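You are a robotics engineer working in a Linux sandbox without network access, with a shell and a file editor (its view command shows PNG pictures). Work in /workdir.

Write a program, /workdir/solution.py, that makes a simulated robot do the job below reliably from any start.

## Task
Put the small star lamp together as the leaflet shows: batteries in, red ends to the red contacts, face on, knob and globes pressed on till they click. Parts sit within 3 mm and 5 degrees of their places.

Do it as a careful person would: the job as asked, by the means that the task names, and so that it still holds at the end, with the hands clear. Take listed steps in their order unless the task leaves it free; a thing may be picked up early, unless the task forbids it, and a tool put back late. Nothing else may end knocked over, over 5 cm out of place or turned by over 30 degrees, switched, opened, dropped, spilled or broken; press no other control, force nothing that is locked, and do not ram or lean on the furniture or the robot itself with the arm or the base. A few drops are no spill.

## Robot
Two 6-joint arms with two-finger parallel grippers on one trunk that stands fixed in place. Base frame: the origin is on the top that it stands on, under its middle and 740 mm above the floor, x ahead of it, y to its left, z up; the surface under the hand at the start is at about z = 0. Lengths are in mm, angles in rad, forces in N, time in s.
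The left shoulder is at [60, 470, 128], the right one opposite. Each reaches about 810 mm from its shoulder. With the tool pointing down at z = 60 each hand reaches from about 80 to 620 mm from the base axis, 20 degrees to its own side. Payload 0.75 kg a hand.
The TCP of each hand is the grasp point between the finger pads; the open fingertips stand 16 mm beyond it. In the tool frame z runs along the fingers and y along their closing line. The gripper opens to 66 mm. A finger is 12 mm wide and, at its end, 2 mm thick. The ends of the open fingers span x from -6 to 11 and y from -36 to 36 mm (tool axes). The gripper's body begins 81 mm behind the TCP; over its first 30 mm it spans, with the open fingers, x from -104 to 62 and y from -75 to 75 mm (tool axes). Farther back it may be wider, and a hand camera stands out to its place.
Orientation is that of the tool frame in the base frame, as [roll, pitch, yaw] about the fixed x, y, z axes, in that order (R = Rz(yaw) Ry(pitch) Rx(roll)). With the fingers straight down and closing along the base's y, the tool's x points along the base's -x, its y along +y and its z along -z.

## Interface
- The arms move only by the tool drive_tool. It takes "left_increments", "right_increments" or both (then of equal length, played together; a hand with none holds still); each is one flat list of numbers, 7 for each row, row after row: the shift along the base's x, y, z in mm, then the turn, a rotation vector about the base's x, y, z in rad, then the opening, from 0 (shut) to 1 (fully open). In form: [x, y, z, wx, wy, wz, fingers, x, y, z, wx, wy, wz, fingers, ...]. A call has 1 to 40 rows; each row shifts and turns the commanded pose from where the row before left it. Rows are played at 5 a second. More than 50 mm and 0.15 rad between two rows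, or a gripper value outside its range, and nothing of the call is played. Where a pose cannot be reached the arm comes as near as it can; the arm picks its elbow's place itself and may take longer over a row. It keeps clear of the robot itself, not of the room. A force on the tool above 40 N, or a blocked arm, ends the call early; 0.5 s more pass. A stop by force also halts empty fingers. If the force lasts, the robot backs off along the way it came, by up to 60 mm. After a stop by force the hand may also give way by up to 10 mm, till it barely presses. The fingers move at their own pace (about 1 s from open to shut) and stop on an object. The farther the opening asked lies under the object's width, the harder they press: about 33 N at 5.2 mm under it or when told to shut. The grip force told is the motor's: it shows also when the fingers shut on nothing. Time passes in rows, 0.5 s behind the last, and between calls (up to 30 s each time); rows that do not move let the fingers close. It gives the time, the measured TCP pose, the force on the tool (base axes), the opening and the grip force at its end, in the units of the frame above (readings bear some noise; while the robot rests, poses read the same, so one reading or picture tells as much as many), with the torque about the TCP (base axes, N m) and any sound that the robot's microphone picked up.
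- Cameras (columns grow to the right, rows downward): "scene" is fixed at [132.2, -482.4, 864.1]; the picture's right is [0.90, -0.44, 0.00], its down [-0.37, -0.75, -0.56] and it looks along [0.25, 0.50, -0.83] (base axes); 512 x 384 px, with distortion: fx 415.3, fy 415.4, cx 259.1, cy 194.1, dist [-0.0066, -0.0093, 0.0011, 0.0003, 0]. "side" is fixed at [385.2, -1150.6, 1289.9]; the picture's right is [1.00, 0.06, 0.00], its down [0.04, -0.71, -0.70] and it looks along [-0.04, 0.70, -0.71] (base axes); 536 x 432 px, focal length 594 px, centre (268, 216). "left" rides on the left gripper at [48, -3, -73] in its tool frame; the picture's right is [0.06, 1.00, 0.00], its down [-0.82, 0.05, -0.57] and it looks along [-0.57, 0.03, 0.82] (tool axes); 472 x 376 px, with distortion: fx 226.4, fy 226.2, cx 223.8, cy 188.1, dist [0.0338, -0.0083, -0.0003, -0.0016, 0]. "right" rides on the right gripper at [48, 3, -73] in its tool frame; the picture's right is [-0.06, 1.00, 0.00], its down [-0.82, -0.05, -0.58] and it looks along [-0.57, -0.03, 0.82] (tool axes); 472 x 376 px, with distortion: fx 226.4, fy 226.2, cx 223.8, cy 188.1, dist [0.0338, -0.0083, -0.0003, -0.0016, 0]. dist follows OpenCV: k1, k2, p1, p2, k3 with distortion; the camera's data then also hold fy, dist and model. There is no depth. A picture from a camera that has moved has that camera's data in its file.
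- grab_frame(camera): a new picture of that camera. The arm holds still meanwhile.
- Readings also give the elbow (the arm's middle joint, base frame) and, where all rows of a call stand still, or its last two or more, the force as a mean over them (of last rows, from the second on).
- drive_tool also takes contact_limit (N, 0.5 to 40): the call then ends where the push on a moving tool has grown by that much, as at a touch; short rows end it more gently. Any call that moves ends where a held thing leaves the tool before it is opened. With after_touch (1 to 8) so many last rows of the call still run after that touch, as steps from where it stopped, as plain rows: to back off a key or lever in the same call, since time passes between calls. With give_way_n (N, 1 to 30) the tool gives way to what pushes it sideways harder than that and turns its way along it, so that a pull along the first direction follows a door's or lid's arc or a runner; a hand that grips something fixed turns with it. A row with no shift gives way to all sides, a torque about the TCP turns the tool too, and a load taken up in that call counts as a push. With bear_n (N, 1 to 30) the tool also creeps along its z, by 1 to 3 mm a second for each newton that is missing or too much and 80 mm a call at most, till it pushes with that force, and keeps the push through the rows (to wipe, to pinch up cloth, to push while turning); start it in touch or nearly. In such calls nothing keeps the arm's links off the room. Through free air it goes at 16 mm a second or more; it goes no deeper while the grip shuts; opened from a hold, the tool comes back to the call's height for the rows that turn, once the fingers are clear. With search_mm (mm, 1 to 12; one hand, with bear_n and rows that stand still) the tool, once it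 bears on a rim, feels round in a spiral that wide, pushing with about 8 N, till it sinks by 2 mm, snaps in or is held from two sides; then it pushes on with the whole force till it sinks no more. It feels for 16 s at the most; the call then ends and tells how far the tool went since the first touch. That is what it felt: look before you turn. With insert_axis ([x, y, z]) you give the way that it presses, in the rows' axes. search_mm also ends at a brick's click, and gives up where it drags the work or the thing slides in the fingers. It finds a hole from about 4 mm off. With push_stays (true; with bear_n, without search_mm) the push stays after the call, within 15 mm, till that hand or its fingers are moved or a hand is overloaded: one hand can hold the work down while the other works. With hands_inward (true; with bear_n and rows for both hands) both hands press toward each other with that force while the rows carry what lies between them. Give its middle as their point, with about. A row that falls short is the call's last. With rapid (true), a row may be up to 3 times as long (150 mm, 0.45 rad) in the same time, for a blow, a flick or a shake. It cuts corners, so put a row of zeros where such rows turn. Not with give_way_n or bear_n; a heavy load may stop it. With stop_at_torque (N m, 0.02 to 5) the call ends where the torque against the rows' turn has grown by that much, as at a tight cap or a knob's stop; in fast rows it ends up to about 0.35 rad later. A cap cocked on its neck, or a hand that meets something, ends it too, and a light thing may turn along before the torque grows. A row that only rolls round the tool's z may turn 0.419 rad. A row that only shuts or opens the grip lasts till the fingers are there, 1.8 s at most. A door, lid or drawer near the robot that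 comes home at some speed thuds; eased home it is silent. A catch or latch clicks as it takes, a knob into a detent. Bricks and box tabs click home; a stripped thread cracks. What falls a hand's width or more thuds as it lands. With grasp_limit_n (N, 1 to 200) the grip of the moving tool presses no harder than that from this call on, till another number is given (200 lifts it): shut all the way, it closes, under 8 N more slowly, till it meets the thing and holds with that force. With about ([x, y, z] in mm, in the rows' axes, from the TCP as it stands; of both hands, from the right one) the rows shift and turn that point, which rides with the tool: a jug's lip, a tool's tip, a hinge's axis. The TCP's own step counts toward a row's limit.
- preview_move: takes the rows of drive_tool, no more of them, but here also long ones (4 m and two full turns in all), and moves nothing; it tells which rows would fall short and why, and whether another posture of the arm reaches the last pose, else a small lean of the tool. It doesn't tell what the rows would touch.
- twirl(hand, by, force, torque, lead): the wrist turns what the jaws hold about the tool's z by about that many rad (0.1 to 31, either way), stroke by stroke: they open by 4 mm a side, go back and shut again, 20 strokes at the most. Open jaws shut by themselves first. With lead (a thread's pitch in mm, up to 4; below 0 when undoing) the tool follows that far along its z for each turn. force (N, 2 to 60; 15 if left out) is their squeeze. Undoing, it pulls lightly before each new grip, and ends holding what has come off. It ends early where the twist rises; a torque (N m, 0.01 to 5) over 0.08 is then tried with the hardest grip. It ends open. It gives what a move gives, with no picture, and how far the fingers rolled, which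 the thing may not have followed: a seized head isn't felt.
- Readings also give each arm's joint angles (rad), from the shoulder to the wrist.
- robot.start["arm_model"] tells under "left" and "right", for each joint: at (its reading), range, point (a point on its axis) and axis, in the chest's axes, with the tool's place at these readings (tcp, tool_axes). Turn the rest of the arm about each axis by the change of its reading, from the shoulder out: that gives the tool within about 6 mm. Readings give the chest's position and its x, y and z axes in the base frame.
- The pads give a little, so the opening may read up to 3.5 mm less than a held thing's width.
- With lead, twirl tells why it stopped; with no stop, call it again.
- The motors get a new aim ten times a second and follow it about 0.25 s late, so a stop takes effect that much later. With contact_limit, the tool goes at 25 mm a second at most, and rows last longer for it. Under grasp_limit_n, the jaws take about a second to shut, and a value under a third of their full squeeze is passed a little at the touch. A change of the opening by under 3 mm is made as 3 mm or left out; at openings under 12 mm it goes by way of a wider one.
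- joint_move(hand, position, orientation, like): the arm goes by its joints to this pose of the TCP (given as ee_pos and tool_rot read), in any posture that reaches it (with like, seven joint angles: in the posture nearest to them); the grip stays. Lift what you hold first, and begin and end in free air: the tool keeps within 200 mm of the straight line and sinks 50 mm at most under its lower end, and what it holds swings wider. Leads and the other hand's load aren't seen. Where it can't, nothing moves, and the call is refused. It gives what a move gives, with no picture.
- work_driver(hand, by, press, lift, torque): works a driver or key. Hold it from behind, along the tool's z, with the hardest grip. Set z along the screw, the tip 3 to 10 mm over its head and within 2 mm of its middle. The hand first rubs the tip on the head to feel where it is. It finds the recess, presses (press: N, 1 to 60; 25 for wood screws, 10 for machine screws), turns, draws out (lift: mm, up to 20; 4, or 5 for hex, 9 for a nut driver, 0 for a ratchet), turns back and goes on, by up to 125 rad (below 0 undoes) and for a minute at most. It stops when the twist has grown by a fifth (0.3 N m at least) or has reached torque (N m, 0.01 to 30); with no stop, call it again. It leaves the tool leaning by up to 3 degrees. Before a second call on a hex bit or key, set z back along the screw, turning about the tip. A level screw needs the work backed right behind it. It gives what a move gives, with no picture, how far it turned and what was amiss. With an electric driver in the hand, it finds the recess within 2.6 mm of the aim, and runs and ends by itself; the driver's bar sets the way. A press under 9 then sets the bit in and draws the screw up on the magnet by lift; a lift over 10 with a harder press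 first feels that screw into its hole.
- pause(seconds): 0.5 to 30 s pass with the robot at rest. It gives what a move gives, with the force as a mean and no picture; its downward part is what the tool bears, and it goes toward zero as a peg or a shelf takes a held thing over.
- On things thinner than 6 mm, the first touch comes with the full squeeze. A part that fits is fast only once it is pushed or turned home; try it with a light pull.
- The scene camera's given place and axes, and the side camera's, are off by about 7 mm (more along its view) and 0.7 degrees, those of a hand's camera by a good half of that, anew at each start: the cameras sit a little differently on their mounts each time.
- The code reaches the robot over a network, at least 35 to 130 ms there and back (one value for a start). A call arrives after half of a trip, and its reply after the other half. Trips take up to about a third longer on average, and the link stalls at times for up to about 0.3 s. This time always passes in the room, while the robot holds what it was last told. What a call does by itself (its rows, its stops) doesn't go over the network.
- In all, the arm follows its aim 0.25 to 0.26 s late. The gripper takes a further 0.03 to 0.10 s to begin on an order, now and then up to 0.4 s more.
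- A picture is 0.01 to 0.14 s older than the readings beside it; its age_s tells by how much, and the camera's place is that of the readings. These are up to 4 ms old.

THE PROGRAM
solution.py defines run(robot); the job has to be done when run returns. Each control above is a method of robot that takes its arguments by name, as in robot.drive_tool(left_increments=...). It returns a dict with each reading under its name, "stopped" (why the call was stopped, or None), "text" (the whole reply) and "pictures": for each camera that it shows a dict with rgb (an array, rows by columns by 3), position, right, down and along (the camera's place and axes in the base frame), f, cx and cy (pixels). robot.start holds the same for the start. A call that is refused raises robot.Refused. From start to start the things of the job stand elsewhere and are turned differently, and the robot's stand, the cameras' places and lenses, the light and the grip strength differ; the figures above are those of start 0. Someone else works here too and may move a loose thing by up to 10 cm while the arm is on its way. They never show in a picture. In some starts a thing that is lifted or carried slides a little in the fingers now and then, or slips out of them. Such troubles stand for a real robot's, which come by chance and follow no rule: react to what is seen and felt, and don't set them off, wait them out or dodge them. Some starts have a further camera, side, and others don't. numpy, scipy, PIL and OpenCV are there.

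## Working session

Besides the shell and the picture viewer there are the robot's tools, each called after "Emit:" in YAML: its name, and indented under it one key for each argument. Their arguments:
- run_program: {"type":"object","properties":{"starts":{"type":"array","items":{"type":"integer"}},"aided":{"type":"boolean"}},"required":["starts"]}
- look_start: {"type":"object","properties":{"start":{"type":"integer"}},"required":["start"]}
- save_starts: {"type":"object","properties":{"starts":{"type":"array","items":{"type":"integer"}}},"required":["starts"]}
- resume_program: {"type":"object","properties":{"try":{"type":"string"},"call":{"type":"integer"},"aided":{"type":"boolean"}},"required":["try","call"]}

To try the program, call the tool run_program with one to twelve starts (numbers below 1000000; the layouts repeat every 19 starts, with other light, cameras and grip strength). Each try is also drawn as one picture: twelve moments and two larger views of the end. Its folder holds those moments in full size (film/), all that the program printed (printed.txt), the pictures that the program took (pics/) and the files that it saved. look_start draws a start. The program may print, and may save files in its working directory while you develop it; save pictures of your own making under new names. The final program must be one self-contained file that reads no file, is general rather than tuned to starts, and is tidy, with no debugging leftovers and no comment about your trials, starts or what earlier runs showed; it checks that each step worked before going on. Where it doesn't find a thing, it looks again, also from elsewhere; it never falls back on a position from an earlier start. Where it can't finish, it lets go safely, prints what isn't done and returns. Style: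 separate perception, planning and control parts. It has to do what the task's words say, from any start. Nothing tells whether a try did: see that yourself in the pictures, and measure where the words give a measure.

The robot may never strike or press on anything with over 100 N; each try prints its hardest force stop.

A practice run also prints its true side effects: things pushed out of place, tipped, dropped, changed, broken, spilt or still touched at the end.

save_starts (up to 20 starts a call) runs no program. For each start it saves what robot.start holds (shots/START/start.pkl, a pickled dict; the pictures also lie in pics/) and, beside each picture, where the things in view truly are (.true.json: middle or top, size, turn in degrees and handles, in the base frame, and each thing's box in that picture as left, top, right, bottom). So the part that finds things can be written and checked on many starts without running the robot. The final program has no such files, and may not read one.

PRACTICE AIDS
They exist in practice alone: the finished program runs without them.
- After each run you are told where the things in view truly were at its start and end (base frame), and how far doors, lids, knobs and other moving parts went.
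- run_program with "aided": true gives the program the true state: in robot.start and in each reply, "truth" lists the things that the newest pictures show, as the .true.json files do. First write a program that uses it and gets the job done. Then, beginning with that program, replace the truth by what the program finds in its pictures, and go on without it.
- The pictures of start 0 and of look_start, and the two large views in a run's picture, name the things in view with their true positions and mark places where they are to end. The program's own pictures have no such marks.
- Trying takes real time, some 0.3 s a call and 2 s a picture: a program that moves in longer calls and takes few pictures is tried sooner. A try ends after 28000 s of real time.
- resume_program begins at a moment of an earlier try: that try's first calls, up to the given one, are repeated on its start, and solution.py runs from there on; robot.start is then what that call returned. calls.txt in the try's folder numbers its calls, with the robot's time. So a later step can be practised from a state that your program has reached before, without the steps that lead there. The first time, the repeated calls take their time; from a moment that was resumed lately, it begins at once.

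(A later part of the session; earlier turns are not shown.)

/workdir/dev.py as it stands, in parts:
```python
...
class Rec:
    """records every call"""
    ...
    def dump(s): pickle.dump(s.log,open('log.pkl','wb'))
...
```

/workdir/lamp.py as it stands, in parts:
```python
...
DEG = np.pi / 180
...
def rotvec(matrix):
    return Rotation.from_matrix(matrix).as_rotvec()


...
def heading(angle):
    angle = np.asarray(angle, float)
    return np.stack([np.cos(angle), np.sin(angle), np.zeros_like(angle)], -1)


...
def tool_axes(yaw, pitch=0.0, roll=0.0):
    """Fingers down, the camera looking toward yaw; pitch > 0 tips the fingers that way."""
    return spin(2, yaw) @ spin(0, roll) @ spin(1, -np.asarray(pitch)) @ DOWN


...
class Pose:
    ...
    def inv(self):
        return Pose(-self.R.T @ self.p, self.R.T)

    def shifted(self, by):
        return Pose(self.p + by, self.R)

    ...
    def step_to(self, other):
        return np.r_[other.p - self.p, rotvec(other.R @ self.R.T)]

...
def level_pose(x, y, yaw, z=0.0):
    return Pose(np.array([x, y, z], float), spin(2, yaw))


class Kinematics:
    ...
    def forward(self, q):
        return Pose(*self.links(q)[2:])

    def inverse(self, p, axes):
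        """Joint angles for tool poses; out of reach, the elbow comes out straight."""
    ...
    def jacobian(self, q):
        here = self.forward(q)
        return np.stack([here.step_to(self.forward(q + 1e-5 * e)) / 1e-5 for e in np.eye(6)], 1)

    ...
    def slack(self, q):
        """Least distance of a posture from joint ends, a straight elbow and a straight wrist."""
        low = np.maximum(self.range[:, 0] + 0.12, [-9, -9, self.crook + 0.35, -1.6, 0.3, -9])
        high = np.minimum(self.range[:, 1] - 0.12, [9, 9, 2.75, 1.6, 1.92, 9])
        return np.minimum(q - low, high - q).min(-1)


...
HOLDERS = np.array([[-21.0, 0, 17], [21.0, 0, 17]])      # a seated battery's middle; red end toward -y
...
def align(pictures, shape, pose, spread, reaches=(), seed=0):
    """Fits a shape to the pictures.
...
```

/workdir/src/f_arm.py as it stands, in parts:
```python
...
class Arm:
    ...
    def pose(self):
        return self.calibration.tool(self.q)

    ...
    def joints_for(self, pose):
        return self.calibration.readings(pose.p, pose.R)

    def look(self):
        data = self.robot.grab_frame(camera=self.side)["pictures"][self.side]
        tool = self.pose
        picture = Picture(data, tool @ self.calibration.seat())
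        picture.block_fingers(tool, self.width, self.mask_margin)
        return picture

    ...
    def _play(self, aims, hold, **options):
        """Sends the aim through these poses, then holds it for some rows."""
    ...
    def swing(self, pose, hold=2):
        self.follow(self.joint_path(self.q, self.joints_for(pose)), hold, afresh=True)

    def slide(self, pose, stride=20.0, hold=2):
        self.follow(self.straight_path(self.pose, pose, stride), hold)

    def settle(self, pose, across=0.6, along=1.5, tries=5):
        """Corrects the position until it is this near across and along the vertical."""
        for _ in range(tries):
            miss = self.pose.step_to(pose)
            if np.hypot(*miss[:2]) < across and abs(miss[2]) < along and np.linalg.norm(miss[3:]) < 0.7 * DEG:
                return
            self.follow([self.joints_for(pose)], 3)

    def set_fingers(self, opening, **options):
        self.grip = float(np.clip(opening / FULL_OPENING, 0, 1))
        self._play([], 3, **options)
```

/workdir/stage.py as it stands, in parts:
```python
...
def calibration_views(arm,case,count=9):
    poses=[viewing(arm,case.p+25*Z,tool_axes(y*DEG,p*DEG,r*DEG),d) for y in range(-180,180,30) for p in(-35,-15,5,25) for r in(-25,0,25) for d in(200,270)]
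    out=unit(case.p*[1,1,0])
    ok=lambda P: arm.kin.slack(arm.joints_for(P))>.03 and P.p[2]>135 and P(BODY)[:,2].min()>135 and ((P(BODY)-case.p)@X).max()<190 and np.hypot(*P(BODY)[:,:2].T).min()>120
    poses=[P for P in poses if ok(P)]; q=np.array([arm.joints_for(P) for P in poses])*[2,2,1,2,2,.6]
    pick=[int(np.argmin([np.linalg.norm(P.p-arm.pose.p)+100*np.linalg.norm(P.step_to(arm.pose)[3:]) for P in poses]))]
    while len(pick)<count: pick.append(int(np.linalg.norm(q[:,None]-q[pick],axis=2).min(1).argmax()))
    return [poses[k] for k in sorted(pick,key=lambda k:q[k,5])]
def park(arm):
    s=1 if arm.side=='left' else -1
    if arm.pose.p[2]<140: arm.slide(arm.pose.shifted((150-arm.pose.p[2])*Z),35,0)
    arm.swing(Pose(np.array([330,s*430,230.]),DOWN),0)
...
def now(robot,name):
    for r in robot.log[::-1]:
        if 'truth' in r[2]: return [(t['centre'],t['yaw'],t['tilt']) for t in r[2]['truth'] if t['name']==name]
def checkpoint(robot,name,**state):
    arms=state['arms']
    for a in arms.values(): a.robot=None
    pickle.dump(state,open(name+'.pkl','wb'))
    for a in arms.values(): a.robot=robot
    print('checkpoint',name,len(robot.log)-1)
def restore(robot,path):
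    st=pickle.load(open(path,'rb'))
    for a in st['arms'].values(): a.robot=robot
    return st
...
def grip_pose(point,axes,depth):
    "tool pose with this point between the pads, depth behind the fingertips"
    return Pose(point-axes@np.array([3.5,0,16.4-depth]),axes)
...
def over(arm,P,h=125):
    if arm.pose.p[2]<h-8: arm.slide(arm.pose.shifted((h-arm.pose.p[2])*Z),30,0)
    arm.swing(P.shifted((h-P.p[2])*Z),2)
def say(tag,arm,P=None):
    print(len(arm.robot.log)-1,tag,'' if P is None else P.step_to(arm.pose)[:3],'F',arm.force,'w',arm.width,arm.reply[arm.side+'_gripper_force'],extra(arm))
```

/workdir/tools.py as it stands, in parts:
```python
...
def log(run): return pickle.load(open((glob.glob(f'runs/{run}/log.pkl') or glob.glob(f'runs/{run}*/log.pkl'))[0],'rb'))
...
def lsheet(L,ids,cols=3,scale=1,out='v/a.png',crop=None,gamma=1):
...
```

```bash
cd /workdir && cat src/f_arm.py stage.py solution.py tools.py dev.py build.py
```

```text
# ======================================================================
# Control: one arm
# ======================================================================

class Setback(Exception):
    """A step didn't work out; the message says which."""


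class Arm:
    """Moves one hand to true poses, making up for the joints' sag and friction."""

    SAG = np.array([0, 0.65, 0.55, 0.38, 0.62, 0]) * DEG            # per unit of lever
    DRAG = np.array([0.19, 0.25, 0.40, 0.14, 0.10, 0.33]) * DEG     # a sliding joint's lag
    DRAG_BY_LOAD = np.array([0, 0.26, 0, 0, 0, 0]) * DEG
    STIFFNESS = np.array([43, 265, 227, 10.4, 37, 10.4]) * 1000     # N mm per rad

    def __init__(self, robot, side):
        self.robot, self.side, self.reply = robot, side, robot.start
        self.kin = Kinematics(robot.start["arm_model"][side], np.array(robot.start["chest position"]))
        data = robot.start["pictures"][side]
        u, _, v = np.linalg.svd(np.column_stack([data["right"], data["down"], data["along"]]))
        self.calibration = Calibration(self.kin, self.reading.inv() @ Pose(np.array(data["position"]), u @ v))
        self.mask_margin = 26
        self.grip = min(1.0, self.width / FULL_OPENING)
        self.way = np.sign(self.kin.levers(self.q).round(1))        # how each joint moved last
        self.aim = self.kin.forward(self.q + self._lead(self.q, 0 * self.way))
        lean = np.cross(self.aim.R[:, 2], -Z)
        if np.linalg.norm(lean) < 3 * DEG:
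            self.aim = self.aim.nudged(np.r_[0, 0, 0, lean])

    @property
    def reading(self):
        return Pose(np.array(self.reply[self.side + "_ee_pos"], float),
                    Rotation.from_euler("xyz", self.reply[self.side + "_tool_rot"]).as_matrix())

    @property
    def q(self):
        """The joint readings, blended from the pose reading and the joints' own."""
        reading = self.reading
        by_pose = self.kin.inverse(reading.p, reading.R)
        own = np.delete(self.reply[self.side + "_joint angles"], 2)
        own = np.where(np.abs(own - by_pose) < np.abs(own + by_pose), own, -own)
        scaled = self.kin.jacobian(by_pose) / np.repeat([0.13, 0.1 * DEG], 3)[:, None]
        trust = np.eye(6) / (0.04 * DEG) ** 2
        return by_pose + np.linalg.solve(scaled.T @ scaled + trust, trust @ wrap(own - by_pose))

    @property
    def pose(self):
        return self.calibration.tool(self.q)

    @property
    def width(self):
        return self.reply[self.side + "_gripper_width"]

    @property
    def force(self):
        return np.array(self.reply.get(self.side + "_mean force", self.reply[self.side + "_force"]))

    def joints_for(self, pose):
        return self.calibration.readings(pose.p, pose.R)

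    def look(self):
        data = self.robot.grab_frame(camera=self.side)["pictures"][self.side]
        tool = self.pose
        picture = Picture(data, tool @ self.calibration.seat())
        picture.block_fingers(tool, self.width, self.mask_margin)
        return picture

    def _lead(self, q, way):
        """How far a joint's aim has to be from where it is to come to rest."""
        levers = self.kin.levers(q)
        return way * (self.DRAG + self.DRAG_BY_LOAD * np.abs(levers)) - self.SAG * levers

    def _play(self, aims, hold, **options):
        """Sends the aim through these poses, then holds it for some rows."""
        rows = []
        for aim in aims:
            step = self.aim.step_to(aim)
            parts = int(max(np.linalg.norm(step[:3]) / 48, np.linalg.norm(step[3:]) / 0.145)) + 1
            rows += [[*step / parts, self.grip]] * parts
            self.aim = aim
        rows += [[0, 0, 0, 0, 0, 0, self.grip]] * hold
        for first in range(0, len(rows), 40):
            self.reply = self.robot.drive_tool(
                **{self.side + "_increments": np.ravel(rows[first:first + 40]).tolist()}, **options)
            if self.reply["stopped"] or "out of reach" in self.reply["text"]:
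                self.aim = self.reading
                raise Setback(f"the {self.side} arm was stopped: {self.reply['stopped'] or 'out of reach'}")

    def follow(self, path, hold=2, afresh=False):
        """Takes the joints along a path of readings; unless afresh, the present lag is carried on."""
        last = self.q
        bias = 0 if afresh else wrap(self.kin.inverse(self.aim.p, self.aim.R) - last) - self._lead(last, self.way)
        aims = []
        for q in path:
            self.way = np.where(np.abs(q - last) > 0.04 * DEG, np.sign(q - last), self.way)
            last = np.where(np.abs(q - last) > 0.04 * DEG, q, last)
            aims.append(self.kin.forward(last + self._lead(last, self.way) + bias))
        self._play(aims, hold)

    def joint_path(self, start, end, stride=36.0):
        a, b = self.kin.forward(start), self.kin.forward(end)
        turned = max(np.abs(end - start).max(), np.linalg.norm(a.step_to(b)[3:]))
        count = int(max(np.linalg.norm(b.p - a.p) / stride, turned / (stride * 0.0033))) + 1
        return start + np.linspace(0, 1, count + 1)[1:, None] * (end - start)

    def straight_path(self, start, end, stride=20.0):
        step = start.step_to(end)
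        count = int(max(np.linalg.norm(step[:3]) / stride, np.linalg.norm(step[3:]) / (stride * 0.005))) + 1
        return np.array([self.joints_for(start.nudged(step * k / count)) for k in range(1, count + 1)])

    def swing(self, pose, hold=2):
        self.follow(self.joint_path(self.q, self.joints_for(pose)), hold, afresh=True)

    def slide(self, pose, stride=20.0, hold=2):
        self.follow(self.straight_path(self.pose, pose, stride), hold)

    def settle(self, pose, across=0.6, along=1.5, tries=5):
        """Corrects the position until it is this near across and along the vertical."""
        for _ in range(tries):
            miss = self.pose.step_to(pose)
            if np.hypot(*miss[:2]) < across and abs(miss[2]) < along and np.linalg.norm(miss[3:]) < 0.7 * DEG:
                return
            self.follow([self.joints_for(pose)], 3)

    def set_fingers(self, opening, **options):
        self.grip = float(np.clip(opening / FULL_OPENING, 0, 1))
        self._play([], 3, **options)
# dev: early stages shared by physics tests
import os; os.environ['OMP_NUM_THREADS']='1'; os.environ['OPENBLAS_NUM_THREADS']='1'
import sys,pickle; sys.path.insert(0,'/workdir')
from lamp import *
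from dev import Rec
np.set_printoptions(precision=1,suppress=True,linewidth=200)
BODY=np.array([[x,y,z] for x in(-104,62) for y in(-75,75) for z in(-81,-111)],float)
def viewing(arm,point,axes,distance):
    seat=arm.calibration.seat(); return Pose(point-axes@(seat.p+distance*unit([-.25,0,.97])),axes)
def calibration_views(arm,case,count=9):
    poses=[viewing(arm,case.p+25*Z,tool_axes(y*DEG,p*DEG,r*DEG),d) for y in range(-180,180,30) for p in(-35,-15,5,25) for r in(-25,0,25) for d in(200,270)]
    out=unit(case.p*[1,1,0])
    ok=lambda P: arm.kin.slack(arm.joints_for(P))>.03 and P.p[2]>135 and P(BODY)[:,2].min()>135 and ((P(BODY)-case.p)@X).max()<190 and np.hypot(*P(BODY)[:,:2].T).min()>120
    poses=[P for P in poses if ok(P)]; q=np.array([arm.joints_for(P) for P in poses])*[2,2,1,2,2,.6]
    pick=[int(np.argmin([np.linalg.norm(P.p-arm.pose.p)+100*np.linalg.norm(P.step_to(arm.pose)[3:]) for P in poses]))]
    while len(pick)<count: pick.append(int(np.linalg.norm(q[:,None]-q[pick],axis=2).min(1).argmax()))
    return [poses[k] for k in sorted(pick,key=lambda k:q[k,5])]
def park(arm):
    s=1 if arm.side=='left' else -1
    if arm.pose.p[2]<140: arm.slide(arm.pose.shifted((150-arm.pose.p[2])*Z),35,0)
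    arm.swing(Pose(np.array([330,s*430,230.]),DOWN),0)
def calibrate(robot):
    arms={s:Arm(robot,s) for s in('right','left')}; case=None; done=[]
    park(arms['left'])
    for side,arm in arms.items():
        c=arm.calibration; pics=[]; done.append(c); sh=[]
        if case is None:
            for p,yaw in(((300,-60,230),0),((270,10,230),45),((300,-120,230),-30)):
                arm.swing(Pose(np.array(p,float),tool_axes(yaw*DEG,5*DEG))); pic=arm.look(); pics.append(pic); f=find_case(pic)
                if f: break
            c.add_case(arm.q,pic,f); case=solve_calibrations(done,f.pose)
        for P in calibration_views(arm,case):
            arm.swing(P,3); pic=arm.look(); pics.append(pic); w=1 if len(c.sightings)<2 else .4
            f=max((align([pic],case_shape,case,w*np.array([15,15,12,.06,.06,.06]),(24,14,8,4)[w<1:],k) for k in range(3)),key=lambda f:f.share); sh.append(int(100*f.share))
            if f.share>.55: c.add_case(arm.q,pic,f); case=solve_calibrations(done[-1:] if len(done)==1 else done,case)
        mp=Picture(dict(pic.data,rgb=np.median([p.rgb for p in pics],0)),c.seat()); f=align([mp],finger_shape,level_pose(0,0,0),[2,2,2,.01,.01,.02],(8,4)); c.add_fingers(mp,f)
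        case=solve_calibrations(done,case); arm.mask_margin=4
        print(side,sh,int(100*f.share),f.pose.p,'miss',np.sqrt((c.misses(c.terms,case)**2).mean(1)).max().round(1),case.p,round(case.yaw/DEG,1))
        park(arm)
    return arms,case
def truths(robot):
    out={}
    for r in robot.log:
        for t in r[2].get('truth',[]): out[(t['name'],tuple(np.round(np.array(t['centre'])/8)))]=t
    return list(out.values())
def now(robot,name):
    for r in robot.log[::-1]:
        if 'truth' in r[2]: return [(t['centre'],t['yaw'],t['tilt']) for t in r[2]['truth'] if t['name']==name]
def checkpoint(robot,name,**state):
    arms=state['arms']
    for a in arms.values(): a.robot=None
    pickle.dump(state,open(name+'.pkl','wb'))
    for a in arms.values(): a.robot=robot
    print('checkpoint',name,len(robot.log)-1)
def restore(robot,path):
    st=pickle.load(open(path,'rb'))
    for a in st['arms'].values(): a.robot=robot
    return st
def extra(arm):
    known=('time_s','left_','right_','chest','left joints','right joints','truth')
    return [l[:200] for l in arm.reply['text'].split('\n') if l and not l.startswith(known)]
def grip_pose(point,axes,depth):
    "tool pose with this point between the pads, depth behind the fingertips"
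    return Pose(point-axes@np.array([3.5,0,16.4-depth]),axes)
def best_yaw(arm,point,yaws,pitch=0):
    return max(yaws,key=lambda y: min(arm.kin.slack(arm.joints_for(Pose(point+dz*Z,tool_axes(y,pitch)))) for dz in(0,80))-.02*abs(arm.joints_for(Pose(point,tool_axes(y,pitch)))[5]))
def over(arm,P,h=125):
    if arm.pose.p[2]<h-8: arm.slide(arm.pose.shifted((h-arm.pose.p[2])*Z),30,0)
    arm.swing(P.shifted((h-P.p[2])*Z),2)
def say(tag,arm,P=None):
    print(len(arm.robot.log)-1,tag,'' if P is None else P.step_to(arm.pose)[:3],'F',arm.force,'w',arm.width,arm.reply[arm.side+'_gripper_force'],extra(arm))
import sys; sys.path.insert(0,'/workdir')
from stage import *
def run(robot):
    robot=Rec(robot)
    try: main(robot)
    finally: robot.dump()
def main(robot):
    arms,case=calibrate(robot); TH=truths(robot); checkpoint(robot,'cal',arms=arms,case=case,TH=TH)
    a=arms['right']; tc=np.array([t for t in TH if t['name']=='star lamp case'][0]['centre'])*[1,1,0]-12*X; fix=case@level_pose(*tc[:2],0).inv()
    for t,seat in zip([t for t in TH if t['name']=='battery'],HOLDERS):
        b=fix@level_pose(*t['centre'][:2],t['yaw']*DEG,7)
        yaw=best_yaw(a,b.p,[b.yaw+np.pi/2,b.yaw-np.pi/2]); G=grip_pose(b.p,tool_axes(yaw),1); over(a,G); p1=a.look()
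        a.slide(G.shifted(45*Z)); p2=a.look()
        fs=[align([p1,p2],battery_shape,b@level_pose(0,0,k*np.pi),[4,4,.7,1e-3,.01,.1],(12,6)) for k in(0,1)]
        red=lambda f:(lambda c:c[0]-c[2])(colour_at(p2,f.pose(np.array([[19,0,7.]])))); f=max(fs,key=red); print('battery',round(f.share,2),f.pose.p-b.p,round(wrap(f.pose.yaw-b.yaw)/DEG,1)); b=f.pose
        G=grip_pose(b.p,tool_axes(yaw+wrap(b.yaw+np.pi/2-yaw,np.pi)),1); a.slide(G.shifted(10*Z)); a.slide(G); a.settle(G,along=.7); say('at',a,G); a.look()
        a.set_fingers(0); say('shut',a,G); held=a.pose.inv()@b; a.look()
        a.slide(G.shifted(40*Z)); p=a.look(); f=align([p],battery_shape,a.pose@held,[3,2,1.5,1e-3,.05,.08],(10,5)); h2=a.pose.inv()@f.pose; print('held',held.p,h2.p,rotvec(held.R.T@h2.R)/DEG,round(f.share,2),a.width); held=h2
        S=case@level_pose(*seat[:2],-np.pi/2,seat[2]); T=S@held.inv(); over(a,T); p=a.look()
        f=align([p],case_shape,case,[2,2,.3,.002,.002,.01],(4,)); print('case',f.pose.p-case.p,round(f.share,2),f.count)
        a.slide(T.shifted(25*Z)); a.slide(T.shifted(14*Z)); a.settle(T.shifted(14*Z)); say('hover',a,T); a.look()
        for dz in(10,7,5): a.slide(T.shifted(dz*Z)); say('down',a,T)
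        a.look(); a.set_fingers(60); say('open',a,T); a.slide(T.shifted(50*Z)); a.look(); print(now(robot,'battery'))
        a.set_fingers(66); over(a,T)
    park(a); checkpoint(robot,'bat',arms=arms,case=case,TH=TH)
import pickle, json, glob, numpy as np, cv2
from PIL import Image
def load(s): return pickle.load(open(f'shots/{s}/start.pkl','rb'))
def truth(s):
    out={}
    for f in glob.glob(f'shots/{s}/pics/*.true.json'):
        for t in json.load(open(f))['things']:
            out[(t['name'],tuple(t['centre']))]=t
    return list(out.values())
def grid(ims,cols,scale=1):
    h=max(i.shape[0] for i in ims); w=max(i.shape[1] for i in ims)
    rows=(len(ims)+cols-1)//cols
    G=np.zeros((rows*h,cols*w,3),np.uint8)
    for k,i in enumerate(ims):
        r,c=divmod(k,cols); G[r*h:r*h+i.shape[0],c*w:c*w+i.shape[1]]=i
    if scale!=1: G=cv2.resize(G,None,fx=scale,fy=scale,interpolation=cv2.INTER_CUBIC if scale>1 else cv2.INTER_AREA)
    return G
def save(n,im): Image.fromarray(im).save(n)
def im(f): return np.array(Image.open(f).convert('RGB'))
def sheet(run,ids,cols=3,scale=1,out='v/a.png',rot=False,crop=None):
    ims=[]
    for i in ids:
        f=[x for x in glob.glob(f'runs/{run}*/pics/{i:03d}_*.png')][0]
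        a=im(f)
        if crop: a=a[crop[1]:crop[3],crop[0]:crop[2]]
        if rot: a=a[::-1,::-1]
        a=cv2.resize(np.ascontiguousarray(a),None,fx=scale,fy=scale,interpolation=cv2.INTER_CUBIC)
        cv2.putText(a,str(i),(3,14),0,0.5,(0,255,0),1)
        ims.append(a)
    save(out,grid(ims,cols))
def log(run): return pickle.load(open((glob.glob(f'runs/{run}/log.pkl') or glob.glob(f'runs/{run}*/log.pkl'))[0],'rb'))
def lpic(L,i):
    p=L[i][2]['pictures']; return p[L[i][1].get('camera',list(p)[0])]
def lsheet(L,ids,cols=3,scale=1,out='v/a.png',crop=None,gamma=1):
    ims=[]
    for i in ids:
        a=lpic(L,i)['rgb']
        if crop: a=a[crop[1]:crop[3],crop[0]:crop[2]]
        a=(255*(a/255.)**gamma).astype(np.uint8)
        a=cv2.resize(np.ascontiguousarray(a),None,fx=scale,fy=scale,interpolation=cv2.INTER_CUBIC)
        cv2.putText(a,str(i),(3,14),0,0.5,(0,255,0),1)
        ims.append(a)
    save(out,grid(ims,cols))
import numpy as np, os, sys, pickle, time
from scipy.spatial.transform import Rotation as Rot
np.set_printoptions(precision=2,suppress=True,linewidth=200)
DOWN=np.array([[-1,0,0],[0,1,0],[0,0,-1.]])
def Rz(a): return Rot.from_rotvec([0,0,np.radians(a)]).as_matrix()
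def Ry(a): return Rot.from_rotvec([0,np.radians(a),0]).as_matrix()
def Rx(a): return Rot.from_rotvec([np.radians(a),0,0]).as_matrix()
class Rec:
    """records every call"""
    def __init__(s,robot):
        s._r=robot; s.start=robot.start; s.Refused=robot.Refused; s.log=[('start',{},robot.start)]
    def __getattr__(s,n):
        f=getattr(s._r,n)
        def g(**kw):
            r=f(**kw); s.log.append((n,kw,r)); return r
        return g
    def dump(s): pickle.dump(s.log,open('log.pkl','wb'))
class Arm:
    def __init__(s,robot,side):
        s.r=robot; s.side=side; s.last=robot.start
        s.p,s.R=s.meas(); s.g=1.0
    def meas(s):
        return np.array(s.last[s.side+'_ee_pos']),Rot.from_euler('xyz',s.last[s.side+'_tool_rot']).as_matrix()
    def rows(s,rows,**kw):
        s.last=s.r.drive_tool(**{s.side+'_increments':[float(x) for r in rows for x in r]},**kw)
        for r in rows:
            s.p=s.p+np.array(r[:3]); s.R=Rot.from_rotvec(r[3:6]).as_matrix()@s.R
        known=('time_s','left_','right_','chest','left joints','right joints')
        extra=[l for l in s.last['text'].split('\n') if not l.startswith(known)]
        mp,mR=s.meas()
        if extra or s.last["stopped"] or getattr(s,"verbose",0): print(len(s.r.log)-1,s.side,'cmd',s.p,'err',mp-s.p,np.degrees(Rot.from_matrix(mR@s.R.T).as_rotvec()),s.last['stopped'],s.last.get(s.side+'_mean force',s.last[s.side+'_force']),s.last[s.side+'_gripper_width'],s.last['time_s'],extra)
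        if np.linalg.norm(mp-s.p)>25: s.p,s.R=mp,mR
    def go(s,p,R,g=None,step=30,hold=2,**kw):
        if g is not None: s.g=g
        d=np.array(p,float)-s.p; w=Rot.from_matrix(R@s.R.T).as_rotvec()
        n=int(max(1,np.ceil(np.linalg.norm(d)/step),np.ceil(np.linalg.norm(w)/0.12)))
        s.rows([list(d/n)+list(w/n)+[s.g]]*n+[[0]*6+[s.g]]*hold,**kw)
    def pic(s):
        return s.r.grab_frame(camera=s.side)
import glob,sys
src=''.join(open(f).read() for f in sorted(glob.glob('/workdir/src/[a-z]_*.py')))
open('/workdir/lamp.py','w').write(src)
if len(sys.argv)>1 and sys.argv[1]=='final': open('/workdir/solution.py','w').write(src)
```

View /workdir/start0/pics/000_scene.png

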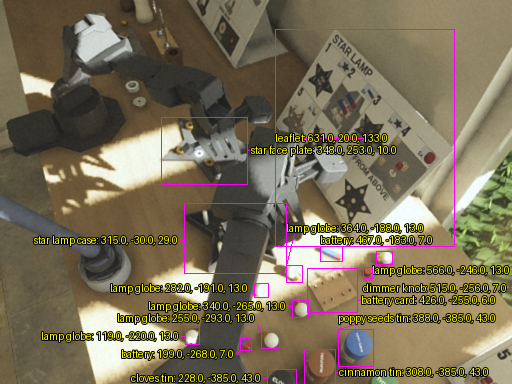

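```bash
cd /workdir && cat layouts.txt | head -70; cat runs/008_start0/printed.txt; ls runs/008_start0 runs/008_start0/film
```

```text
0 ['scene', 'right', 'left', 'side'] [287.0, 18.4, 211.1] [294.1, -197.0, 282.5] [-0.0, -0.1, 128.0] [ 132.2 -482.4  864.1] (384, 512, 3) (376, 472, 3) 226.4
     battery [199.0, -268.0, 7.0] [50.0, 14.0, 14.0] -57.0 0
     battery [467.0, -183.0, 7.0] [50.0, 14.0, 14.0] -55.0 0
     battery card [426.0, -255.0, 6.0] [70.0, 84.0, 12.0] -90.0 0
     cinnamon tin [308.0, -385.0, 43.0] [48.0, 48.0, 85.0] -124.0 0
     cloves tin [228.0, -385.0, 43.0] [48.0, 48.0, 85.0] -56.0 0
     dimmer knob [515.0, -256.0, 7.0] [18.0, 18.0, 14.0] -99.0 0
     lamp globe [282.0, -191.0, 13.0] [28.0, 27.0, 34.0] 32.0 77
     lamp globe [340.0, -265.0, 13.0] [28.0, 27.0, 34.0] 9.0 77
     lamp globe [119.0, -220.0, 13.0] [28.0, 27.0, 34.0] -68.0 77
     lamp globe [566.0, -246.0, 13.0] [28.0, 27.0, 34.0] 72.0 77
     lamp globe [255.0, -293.0, 13.0] [28.0, 27.0, 34.0] 26.0 77
     lamp globe [364.0, -188.0, 13.0] [28.0, 27.0, 34.0] -162.0 77
     leaflet [631.0, 20.0, 133.0] [420.0, 193.0, 265.0] -90.0 0
     poppy seeds tin [388.0, -385.0, 43.0] [48.0, 48.0, 85.0] -107.0 0
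     star face plate [348.0, 253.0, 10.0] [251.0, 239.0, 20.0] -54.0 0
     star lamp case [315.0, -30.0, 29.0] [243.0, 232.0, 58.0] -90.0 0
1 ['scene', 'right', 'left', 'side'] [339.2, 94.8, 211.8] [295.0, -195.3, 297.5] [-0.0, 0.2, 128.0] [  7.4 740.  884.6] (384, 512, 3) (376, 472, 3) 226.4
     battery [576.0, -203.0, 7.0] [50.0, 14.0, 14.0] -178.0 0
     battery [359.0, -174.0, 7.0] [50.0, 14.0, 14.0] -121.0 0
     cinnamon tin [308.0, -285.0, 43.0] [48.0, 48.0, 85.0] -124.0 0
     cloves tin [228.0, -285.0, 43.0] [48.0, 48.0, 85.0] -56.0 0
     dimmer knob [326.0, -97.0, 7.0] [18.0, 18.0, 14.0] 127.0 0
     lamp globe [202.0, -109.0, 13.0] [28.0, 27.0, 34.0] 17.0 77
     lamp globe [301.0, -175.0, 13.0] [28.0, 27.0, 34.0] -85.0 77
     lamp globe [142.0, -120.0, 13.0] [28.0, 27.0, 34.0] -149.0 77
     lamp globe [132.0, -274.0, 13.0] [28.0, 27.0, 34.0] -8.0 77
     lamp globe [104.0, -216.0, 13.0] [28.0, 27.0, 34.0] 167.0 77
     lamp globe [566.0, -152.0, 13.0] [28.0, 27.0, 34.0] -173.0 77
     leaflet [628.0, 129.0, 133.0] [420.0, 193.0, 265.0] -90.0 0
     mace tin [308.0, -365.0, 43.0] [48.0, 48.0, 85.0] -90.0 0
     poppy seeds tin [388.0, -285.0, 43.0] [48.0, 48.0, 85.0] -107.0 0
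     star face plate [318.0, 358.0, 10.0] [251.0, 239.0, 20.0] 164.0 0
     star lamp case [315.0, 70.0, 29.0] [243.0, 232.0, 58.0] -90.0 0
2 ['scene', 'right', 'left', 'side'] [396.1, 468.7, 293.5] [348.0, -353.7, 300.4] [0.1, -0.0, 127.9] [ 68.9 591.3 997.4] (384, 512, 3) (376, 472, 3) 226.4
     battery [555.0, -253.0, 7.0] [50.0, 14.0, 14.0] -38.0 0
     battery [306.0, -208.0, 7.0] [50.0, 14.0, 14.0] -144.0 0
     cinnamon tin [308.0, -385.0, 43.0] [48.0, 48.0, 85.0] -124.0 0
     dimmer knob [491.0, -188.0, 7.0] [18.0, 18.0, 14.0] -62.0 0
     lamp globe [272.0, -309.0, 13.0] [28.0, 27.0, 34.0] -47.0 77
     lamp globe [148.0, -227.0, 13.0] [28.0, 27.0, 34.0] -96.0 77
     lamp globe [89.0, -174.0, 13.0] [28.0, 27.0, 34.0] -97.0 77
     lamp globe [202.0, -277.0, 13.0] [28.0, 27.0, 34.0] -101.0 77
     lamp globe [528.0, -363.0, 13.0] [28.0, 27.0, 34.0] 135.0 77
     lamp globe [326.0, -279.0, 17.0] [28.0, 27.0, 34.0] 116.0 0
     mace tin [308.0, -465.0, 43.0] [48.0, 48.0, 85.0] -90.0 0
     pepper mill barrel [358.0, 540.0, 46.0] [56.0, 56.0, 91.0] 90.0 0
     poppy seeds tin [388.0, -385.0, 43.0] [48.0, 48.0, 85.0] -107.0 0
     salt mill head [323.0, 455.0, 20.0] [56.0, 56.0, 39.0] 90.0 0
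     star face plate [348.0, 253.0, 10.0] [251.0, 239.0, 20.0] -54.0 0
     thyme tin [388.0, -465.0, 43.0] [48.0, 48.0, 85.0] -73.0 0
3 ['scene', 'right', 'left', 'side'] [283.6, 53.9, 266.8] [281.9, -213.7, 306.7] [0.1, -0.2, 127.7] [-291.9 -537.8  636.2] (384, 512, 3) (376, 472, 3) 226.4
     battery [521.0, -112.0, 7.0] [50.0, 14.0, 14.0] -48.0 0
     battery [241.0, -149.0, 7.0] [50.0, 14.0, 14.0] -33.0 0
     cinnamon tin [308.0, -285.0, 43.0] [48.0, 48.0, 85.0] -124.0 0
     cloves tin [228.0, -285.0, 43.0] [48.0, 48.0, 85.0] -56.0 0
     dimmer knob [335.0, -152.0, 7.0] [18.0, 18.0, 14.0] -5.0 0
     lamp globe [95.0, -84.0, 13.0] [28.0, 27.0, 34.0] 153.0 77
     lamp globe [116.0, -155.0, 13.0] [28.0, 27.0, 34.0] -123.0 77
     lamp globe [315.0, -105.0, 13.0] [28.0, 27.0, 34.0] 74.0 77
     lamp globe [116.0, -241.0, 13.0] [28.0, 27.0, 34.0] 162.0 77
     lamp globe [312.0, -217.0, 13.0] [28.0, 27.0, 34.0] 134.0 77
     lamp globe [519.0, -186.0, 13.0] [28.0, 27.0, 34.0] 24.0 77
     mace tin [308.0, -365.0, 43.0] [48.0, 48.0, 85.0] -90.0 0
     paprika tin [228.0, -365.0, 43.0] [48.0, 48.0, 85.0] -107.0 0
     poppy seeds tin [388.0, -285.0, 43.0] [48.0, 48.0, 85.0] -107.0 0
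     star face plate [377.0, 347.0, 10.0] [251.0, 239.0, 20.0] 92.0 0
     star lamp case [315.0, 70.0, 29.0] [243.0, 232.0, 58.0] -90.0 0
4 ['scene', 'right', 'left', 'side'] [349.9, 36.9, 210.3] [330.5, -337.9, 242.8] [0.0, 0.0, 128.0] [ 690.8 -585.4  667. ] (384, 512, 3) (376, 472, 3) 226.4
     battery [254.0, -263.0, 7.0] [50.0, 14.0, 14.0] 175.0 0
right [82, 91, 87, 88, 85, 83, 84, 86, 81] 98 [ 0.   0.1 -0.7] miss 1.4 [310.3 -28.4   0. ] 0.2
left [82, 80, 91, 86, 84, 84, 81, 90, 84] 96 [ 0.3  0.1 -0.5] miss 1.3 [308.4 -26.5   0. ] 0.5
checkpoint cal 42
battery 0.71 [-0.9  1.4  0.1] -0.3
53 at [1.  0.9 0. ] F [-1.   0.1 -3.1] w 66.0 0.0 []
55 shut [2.6 1.5 1.3] F [-0.1  1.  -0.5] w 48.8 32.9 []
held [ 6.6  0.1 16.6] [ 5.9  0.9 16.7] [-0.   0.2  0.4] 0.89 48.8
case [-0.2 -0.4 -0.1] 0.8 210
64 hover [-0.   0.  13.9] F [-3.  -7.  -0.3] w 48.8 33.5 []
66 down [-1.2  0.6 10.5] F [-0.2 -0.6  1.4] w 48.8 33.3 []
67 down [0.6 1.3 7.9] F [0.3 1.  1.6] w 48.8 33.0 []
68 down [-0.3 -0.1  5.2] F [-0.6 -0.2  3. ] w 48.8 33.1 []
70 open [ 0.  -1.4  4.8] F [-1.6 -3.   4.1] w 59.6 0.2 []
[([282.0, -30.0, 23.0], -91.0, 0), ([467.0, -183.0, 7.0], -55.0, 0)]
battery 0.67 [-0.6  0.2 -0. ] 0.1
86 at [-0.3 -0.3 -0.3] F [-5.2 -3.9  0.5] w 65.8 0.0 []
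88 shut [-0.2 -0.9 -0.5] F [-5.6 -4.   0.2] w 48.8 32.9 []
held [ 2.7  0.6 14.9] [ 2.6  0.7 15.8] [-0.  -0.5 -0.3] 1.0 48.8
case [-0.5 -0.5  0. ] 0.82 219
96 hover [ 0.5  0.3 13.4] F [1.1 0.9 1.6] w 48.8 33.0 []
98 down [-1.7 -0.3  9.5] F [-0.1 -0.5  1.3] w 48.8 33.0 []
99 down [ 0.3 -0.3  5.8] F [1.2 1.7 1.8] w 48.8 32.9 []
100 down [-1.3  0.6  6.5] F [-2.8 -4.5  0.7] w 48.8 33.1 []
102 open [-1.1  1.   6.8] F [-4.4 -5.7  0.2] w 59.8 0.0 []
[([282.0, -31.0, 23.0], -91.0, 0), ([323.0, -31.0, 24.0], -90.0, 1)]
checkpoint bat 109
runs/008_start0:
bat.pkl
cal.pkl
calls.txt
film
film.png
log.pkl
pics
printed.txt
solution.py

runs/008_start0/film:
00_0s.png
01_14s.png
02_32s.png
03_47s.png
04_60s.png
05_79s.png
06_109s.png
07_123s.png
08_138s.png
09_154s.png
10_171s.png
11_187s.png
```

```bash
cd /workdir && cat > solution.py <<'EOF'
import sys; sys.path.insert(0,'/workdir')
from stage import *
def run(robot):
    robot=Rec(robot)
    try: main(robot)
    finally: robot.dump()
def main(robot):
    st=restore(robot,'/workdir/runs/008_start0/bat.pkl'); arms,case,TH=st['arms'],st['case'],st['TH']
    a=arms['right']
    for seat,yaw in zip(HOLDERS,(np.pi,0)):
        top=case(seat+7*Z); T=grip_pose(top,tool_axes(case.yaw+yaw),0)
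        a.set_fingers(24); over(a,T); a.slide(T.shifted(30*Z)); a.slide(T.shifted(13*Z)); a.settle(T.shifted(13*Z)); say('hover',a,T); a.look()
        a.slide(T.shifted(7*Z)); say('touch',a,T)
        q=a.q; J=a.kin.jacobian(q); base=a.kin.inverse(a.aim.p,a.aim.R)
        for F in (5,10,15,20,25,30):
            dq=J[:3].T@(-F*Z)/a.STIFFNESS
            a._play([a.kin.forward(base+dq)],3); say('F%d'%F,a,T)
            if T.step_to(a.pose)[2]<1.5 and F>=15: break
        a.look(); a._play([a.kin.forward(base)],1); a.slide(T.shifted(60*Z)); a.look(); print(now(robot,'battery'),now(robot,'star lamp case'))
        over(a,T)
    a.set_fingers(66); park(a); checkpoint(robot,'bat',arms=arms,case=case,TH=TH)
EOF
```

```text
(no output)
```

Emit:
resume_program:
  try: "008_start0"
  call: 109
  aided: true

```text
start 0: the program ran to its end; ended at 234 s after 33 calls; force stops 0; side effects: none; picture: runs/009_start0/film.png
truly, at the start (base frame, mm): star face plate middle [348.0, 253.0, 10.0], turned -54.0 degrees; battery middle [199.0, -268.0, 7.0], turned -57.0 degrees; battery middle [467.0, -183.0, 7.0], turned -55.0 degrees; lamp globe middle [282.0, -191.0, 13.0], turned 32.0 degrees; lamp globe middle [340.0, -265.0, 13.0], turned 9.0 degrees; lamp globe middle [119.0, -220.0, 13.0], turned -68.0 degrees; lamp globe middle [566.0, -246.0, 13.0], turned 72.0 degrees; lamp globe middle [255.0, -293.0, 13.0], turned 26.0 degrees; lamp globe middle [364.0, -188.0, 13.0], turned -162.0 degrees; dimmer knob middle [515.0, -256.0, 7.0], turned -99.0 degrees; star lamp case middle [315.0, -30.0, 29.0], turned -90.0 degrees; cinnamon tin middle [308.0, -385.0, 43.0], turned -124.0 degrees; cloves tin middle [228.0, -385.0, 43.0], turned -56.0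 degrees; battery card middle [426.0, -255.0, 6.0], turned -90.0 degrees; poppy seeds tin middle [388.0, -385.0, 43.0], turned -107.0 degrees; leaflet middle [631.0, 20.0, 133.0], turned -90.0 degrees
truly, at the end (base frame, mm): star face plate middle [348.0, 253.0, 10.0], turned -54.0 degrees; battery middle [282.0, -31.0, 17.0], turned -91.0 degrees; battery middle [324.0, -31.0, 17.0], turned -91.0 degrees; lamp globe middle [282.0, -191.0, 13.0], turned 32.0 degrees; lamp globe middle [340.0, -265.0, 13.0], turned 9.0 degrees; lamp globe middle [119.0, -220.0, 13.0], turned -68.0 degrees; lamp globe middle [566.0, -246.0, 13.0], turned 72.0 degrees; lamp globe middle [255.0, -293.0, 13.0], turned 26.0 degrees; lamp globe middle [364.0, -188.0, 13.0], turned -162.0 degrees; dimmer knob middle [515.0, -256.0, 7.0], turned -99.0 degrees; mace tin middle [308.0, -465.0, 43.0], turned -90.0 degrees; cinnamon tin middle [308.0, -385.0, 43.0], turned -124.0 degrees; thyme tin middle [388.0, -465.0, 43.0], turned -73.0 degrees; poppy seeds tin middle [388.0, -385.0, 43.0], turned -107.0 degrees; salt mill head middle [323.0, 455.0, 20.0], turned 90.0 degrees; paprika tin middle [228.0, -465.0, 43.0], turned -107.0 degrees
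4 hover [ 0.2 -0.1 13.2] F [0.  1.  2.1] w 24.0 0.2 []
6 touch [ 0.1 -0.5  7.5] F [0.3 0.6 2. ] w 24.0 0.0 []
7 F5 [-1.1 -1.8  4.8] F [1.9 2.8 7. ] w 24.0 0.1 []
8 F10 [-3.  -1.7  1.6] F [1.6 3.7 7.8] w 24.0 0.1 []
9 F15 [-3.4 -1.9 -0.3] F [ 0.  -0.6 10.1] w 24.2 1.0 ['heard: snap']
[([282.0, -31.0, 17.0], -91.0, 24), ([323.0, -31.0, 24.0], -90.0, 1)] [([315.0, -31.0, 29.0], -90.0, 0)]
19 hover [-0.2 -0.5 12.9] F [0.7 1.  1.6] w 24.0 0.1 []
21 touch [ 0.8 -0.1  6.2] F [ 0.1 -0.2  1.6] w 24.0 0.1 []
22 F5 [ 0.5 -0.1  4.8] F [2.6 2.7 6.7] w 24.0 0.0 []
23 F10 [-1.6 -0.   2.2] F [1.7 1.9 8. ] w 24.0 0.0 []
24 F15 [-2.7 -0.1 -0.4] F [ 2.   2.4 11.2] w 24.0 0.1 ['heard: snap']
[([282.0, -31.0, 17.0], -91.0, 24), ([324.0, -31.0, 17.0], -91.0, 34)] [([315.0, -31.0, 29.0], -90.0, 0)]
checkpoint bat 33
```

```bash
cd /workdir && cat > solution.py <<'EOF'
import sys; sys.path.insert(0,'/workdir')
from stage import *
def run(robot):
    robot=Rec(robot)
    try: main(robot)
    finally: robot.dump()
def main(robot):
    st=restore(robot,'/workdir/runs/009_start0/bat.pkl'); arms,case,TH=st['arms'],st['case'],st['TH']
    a=arms['left']; tc=np.array([t for t in TH if t['name']=='star lamp case'][0]['centre'])*[1,1,0]-12*X; fix=case@level_pose(*tc[:2],0).inv()
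    t=[t for t in TH if t['name']=='star face plate'][0]; yaw=t['yaw']*DEG+np.pi/2
    face=fix@level_pose(*(np.array(t['centre'])-12.6*heading(yaw))[:2],yaw)
    # tool yaw on the plate
    rel=max(np.arange(-180,180,18)*DEG,key=lambda r:min(a.kin.slack(a.joints_for(Pose(P.p+dz*Z,tool_axes(P.yaw+r)))) -.02*abs(a.joints_for(Pose(P.p+dz*Z,tool_axes(P.yaw+r)))[5]) for P in(face,case) for dz in(20,120)))
    print('rel',rel/DEG)
    # look at the case from the placing posture
    a.swing(grip_pose(case.p+150*Z,tool_axes(case.yaw+rel),0)); p1=a.look(); a.slide(grip_pose(case.p+90*Z,tool_axes(case.yaw+rel),0)); p2=a.look()
    f=align([p1,p2],case_shape,case,[2,2,.3,.002,.002,.01],(4,)); print('case',f.pose.p-case.p,(f.pose.yaw-case.yaw)/DEG,round(f.share,2),f.count); case=f.pose
    G=grip_pose(face.p+10.5*Z,tool_axes(face.yaw+rel),0); over(a,G,150); p1=a.look(); a.slide(G.shifted(60*Z)); p2=a.look()
    f=align([p1,p2],face_shape,face,[4,4,.5,.002,.002,.04],(10,5)); print('face',f.pose.p-face.p,(f.pose.yaw-face.yaw)/DEG,round(f.share,2),f.count); face=f.pose
    G=grip_pose(face.p+10.5*Z,tool_axes(face.yaw+rel),0); a.set_fingers(40); a.slide(G.shifted(14*Z)); a.slide(G); a.settle(G,along=.7); say('at',a,G); a.look()
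    a.set_fingers(0); say('shut',a,G); held=a.pose.inv()@face; a.look()
    a.slide(G.shifted(90*Z)); p=a.look(); say('up',a,G); f=align([p],face_shape,a.pose@held,[2,2,2,.05,.05,.04],(10,5)); h2=a.pose.inv()@f.pose; print('held',held.p,h2.p,rotvec(held.R.T@h2.R)/DEG,round(f.share,2),f.count,a.width); held=h2
    S=case.shifted(30*Z); T=S@held.inv(); a.swing(T.shifted(70*Z)); p=a.look()
    f=align([p],face_shape,a.pose@held,[2,2,2,.05,.05,.04],(10,5)); h2=a.pose.inv()@f.pose; print('held',held.p,h2.p,rotvec(held.R.T@h2.R)/DEG,round(f.share,2),f.count,a.width); held=h2
    T=S@held.inv(); a.slide(T.shifted(45*Z)); a.slide(T.shifted(33*Z)); a.settle(T.shifted(33*Z)); say('hover',a,T); print(T.step_to(a.pose)[3:]/DEG); a.look()
    checkpoint(robot,'hover',arms=arms,case=case,TH=TH,T=T,held=held)
    for dz in(27,22,15,8,3,0,-3,-6): a.slide(T.shifted(dz*Z)); say('down%d'%dz,a,T)
    a.look(); print(now(robot,'star face plate'),now(robot,'star lamp case'))
    a.set_fingers(40); say('open',a,T); a.slide(T.shifted(50*Z)); a.look(); print(now(robot,'star face plate'))
    a.set_fingers(66); over(a,T,170); a.look()
    for P in calibration_views(a,case,4): a.swing(P); a.look()
    park(a); checkpoint(robot,'face',arms=arms,case=case,TH=TH)
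EOF
```

```text
(no output)
```

Emit:
resume_program:
  try: "009_start0"
  call: 142
  aided: true

```text
start 0: the program ran to its end; ended at 318 s after 56 calls; force stops 0; side effects: none; picture: runs/010_start0/film.png
truly, at the start (base frame, mm): star face plate middle [348.0, 253.0, 10.0], turned -54.0 degrees; battery middle [199.0, -268.0, 7.0], turned -57.0 degrees; battery middle [467.0, -183.0, 7.0], turned -55.0 degrees; lamp globe middle [282.0, -191.0, 13.0], turned 32.0 degrees; lamp globe middle [340.0, -265.0, 13.0], turned 9.0 degrees; lamp globe middle [119.0, -220.0, 13.0], turned -68.0 degrees; lamp globe middle [566.0, -246.0, 13.0], turned 72.0 degrees; lamp globe middle [255.0, -293.0, 13.0], turned 26.0 degrees; lamp globe middle [364.0, -188.0, 13.0], turned -162.0 degrees; dimmer knob middle [515.0, -256.0, 7.0], turned -99.0 degrees; star lamp case middle [315.0, -30.0, 29.0], turned -90.0 degrees; cinnamon tin middle [308.0, -385.0, 43.0], turned -124.0 degrees; cloves tin middle [228.0, -385.0, 43.0], turned -56.0 degrees; battery card middle [426.0, -255.0, 6.0], turned -90.0 degrees; poppy seeds tin middle [388.0, -385.0, 43.0], turned -107.0 degrees; leaflet middle [631.0, 20.0, 133.0], turned -90.0 degrees
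truly, at the end (base frame, mm): star face plate middle [317.0, -31.0, 40.0], turned -90.0 degrees; battery middle [282.0, -31.0, 17.0], turned -91.0 degrees; battery middle [324.0, -31.0, 17.0], turned -91.0 degrees; lamp globe middle [282.0, -191.0, 13.0], turned 32.0 degrees; lamp globe middle [340.0, -265.0, 13.0], turned 9.0 degrees; lamp globe middle [119.0, -220.0, 13.0], turned -68.0 degrees; lamp globe middle [566.0, -246.0, 13.0], turned 72.0 degrees; lamp globe middle [255.0, -293.0, 13.0], turned 26.0 degrees; lamp globe middle [364.0, -188.0, 13.0], turned -162.0 degrees; dimmer knob middle [515.0, -256.0, 7.0], turned -99.0 degrees; mace tin middle [308.0, -465.0, 43.0], turned -90.0 degrees; cinnamon tin middle [308.0, -385.0, 43.0], turned -124.0 degrees; thyme tin middle [388.0, -465.0, 43.0], turned -73.0 degrees; poppy seeds tin middle [388.0, -385.0, 43.0], turned -107.0 degrees; salt mill head middle [323.0, 455.0, 20.0], turned 90.0 degrees; paprika tin middle [228.0, -465.0, 43.0], turned -107.0 degrees
rel -72.0
case [ 0.1 -1.3  0. ] -0.05765181434684895 0.82 445
face [-0.  -1.  -0.7] -0.010435332250132892 0.82 357
17 at [-0.2  0.1  0.6] F [ 3.7 -3.2 -1.9] w 40.0 0.0 []
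19 shut [-0.7  0.3  0.6] F [ 4.1 -3.8 -0.4] w 22.4 32.6 []
22 up [ 0.1  1.  88.2] F [-0.2  0.  -5.2] w 22.4 32.8 []
held [ 2.8  0.2 27.5] [ 2.8 -0.3 27.2] [-0.  -0.3  0.1] 0.79 117 22.4
held [ 2.8 -0.3 27.2] [ 3.  -0.3 27.1] [ 0.   0.2 -0.1] 0.79 117 22.4
29 hover [ 0.1 -0.3 31.5] F [ 4.7 -8.2 -2. ] w 22.4 33.1 []
[0.1 0.2 0. ]
checkpoint hover 30
31 down27 [ 1.8 -0.2 27.8] F [  6.1 -11.   -1.5] w 22.4 33.1 []
32 down22 [-0.7 -0.6 21.2] F [  6.4 -12.2  -0.9] w 22.4 32.7 []
33 down15 [-0.9  0.2 15.3] F [ 0.9 -2.7  0.6] w 22.4 33.7 []
34 down8 [-0.7  1.   6.9] F [ 0.2 -1.8  0.2] w 22.4 32.9 []
35 down3 [0.4 0.1 4.4] F [-0.7 -0.3  0.1] w 22.4 33.1 []
36 down0 [-0.3  1.  -0.5] F [-2.6  5.4 -0.1] w 22.4 33.0 []
37 down-3 [ 0.6 -0.6 -0.3] F [-2.   3.7  5.9] w 22.4 33.4 []
38 down-6 [ 0.6 -0.5 -0.3] F [ 4.1 -8.   3.4] w 22.4 33.8 []
[([317.0, -31.0, 40.0], -90.0, 0)] [([315.0, -31.0, 29.0], -90.0, 0)]
40 open [ 0.8 -0.9 -2.2] F [ 5.  -9.4  0.6] w 40.4 0.1 []
[([317.0, -31.0, 40.0], -90.0, 0)]
checkpoint face 56
```

```bash
cd /workdir && python3 -c "
from tools import *
L=log('010_start0'); ids=[i for i,r in enumerate(L) if r[0]=='grab_frame']; print(ids)
lsheet(L,ids[2:],4,0.8,gamma=.8)
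"
```

```text
[2, 4, 7, 9, 18, 20, 22, 24, 30, 39, 42, 46, 48, 50, 52, 54]
```

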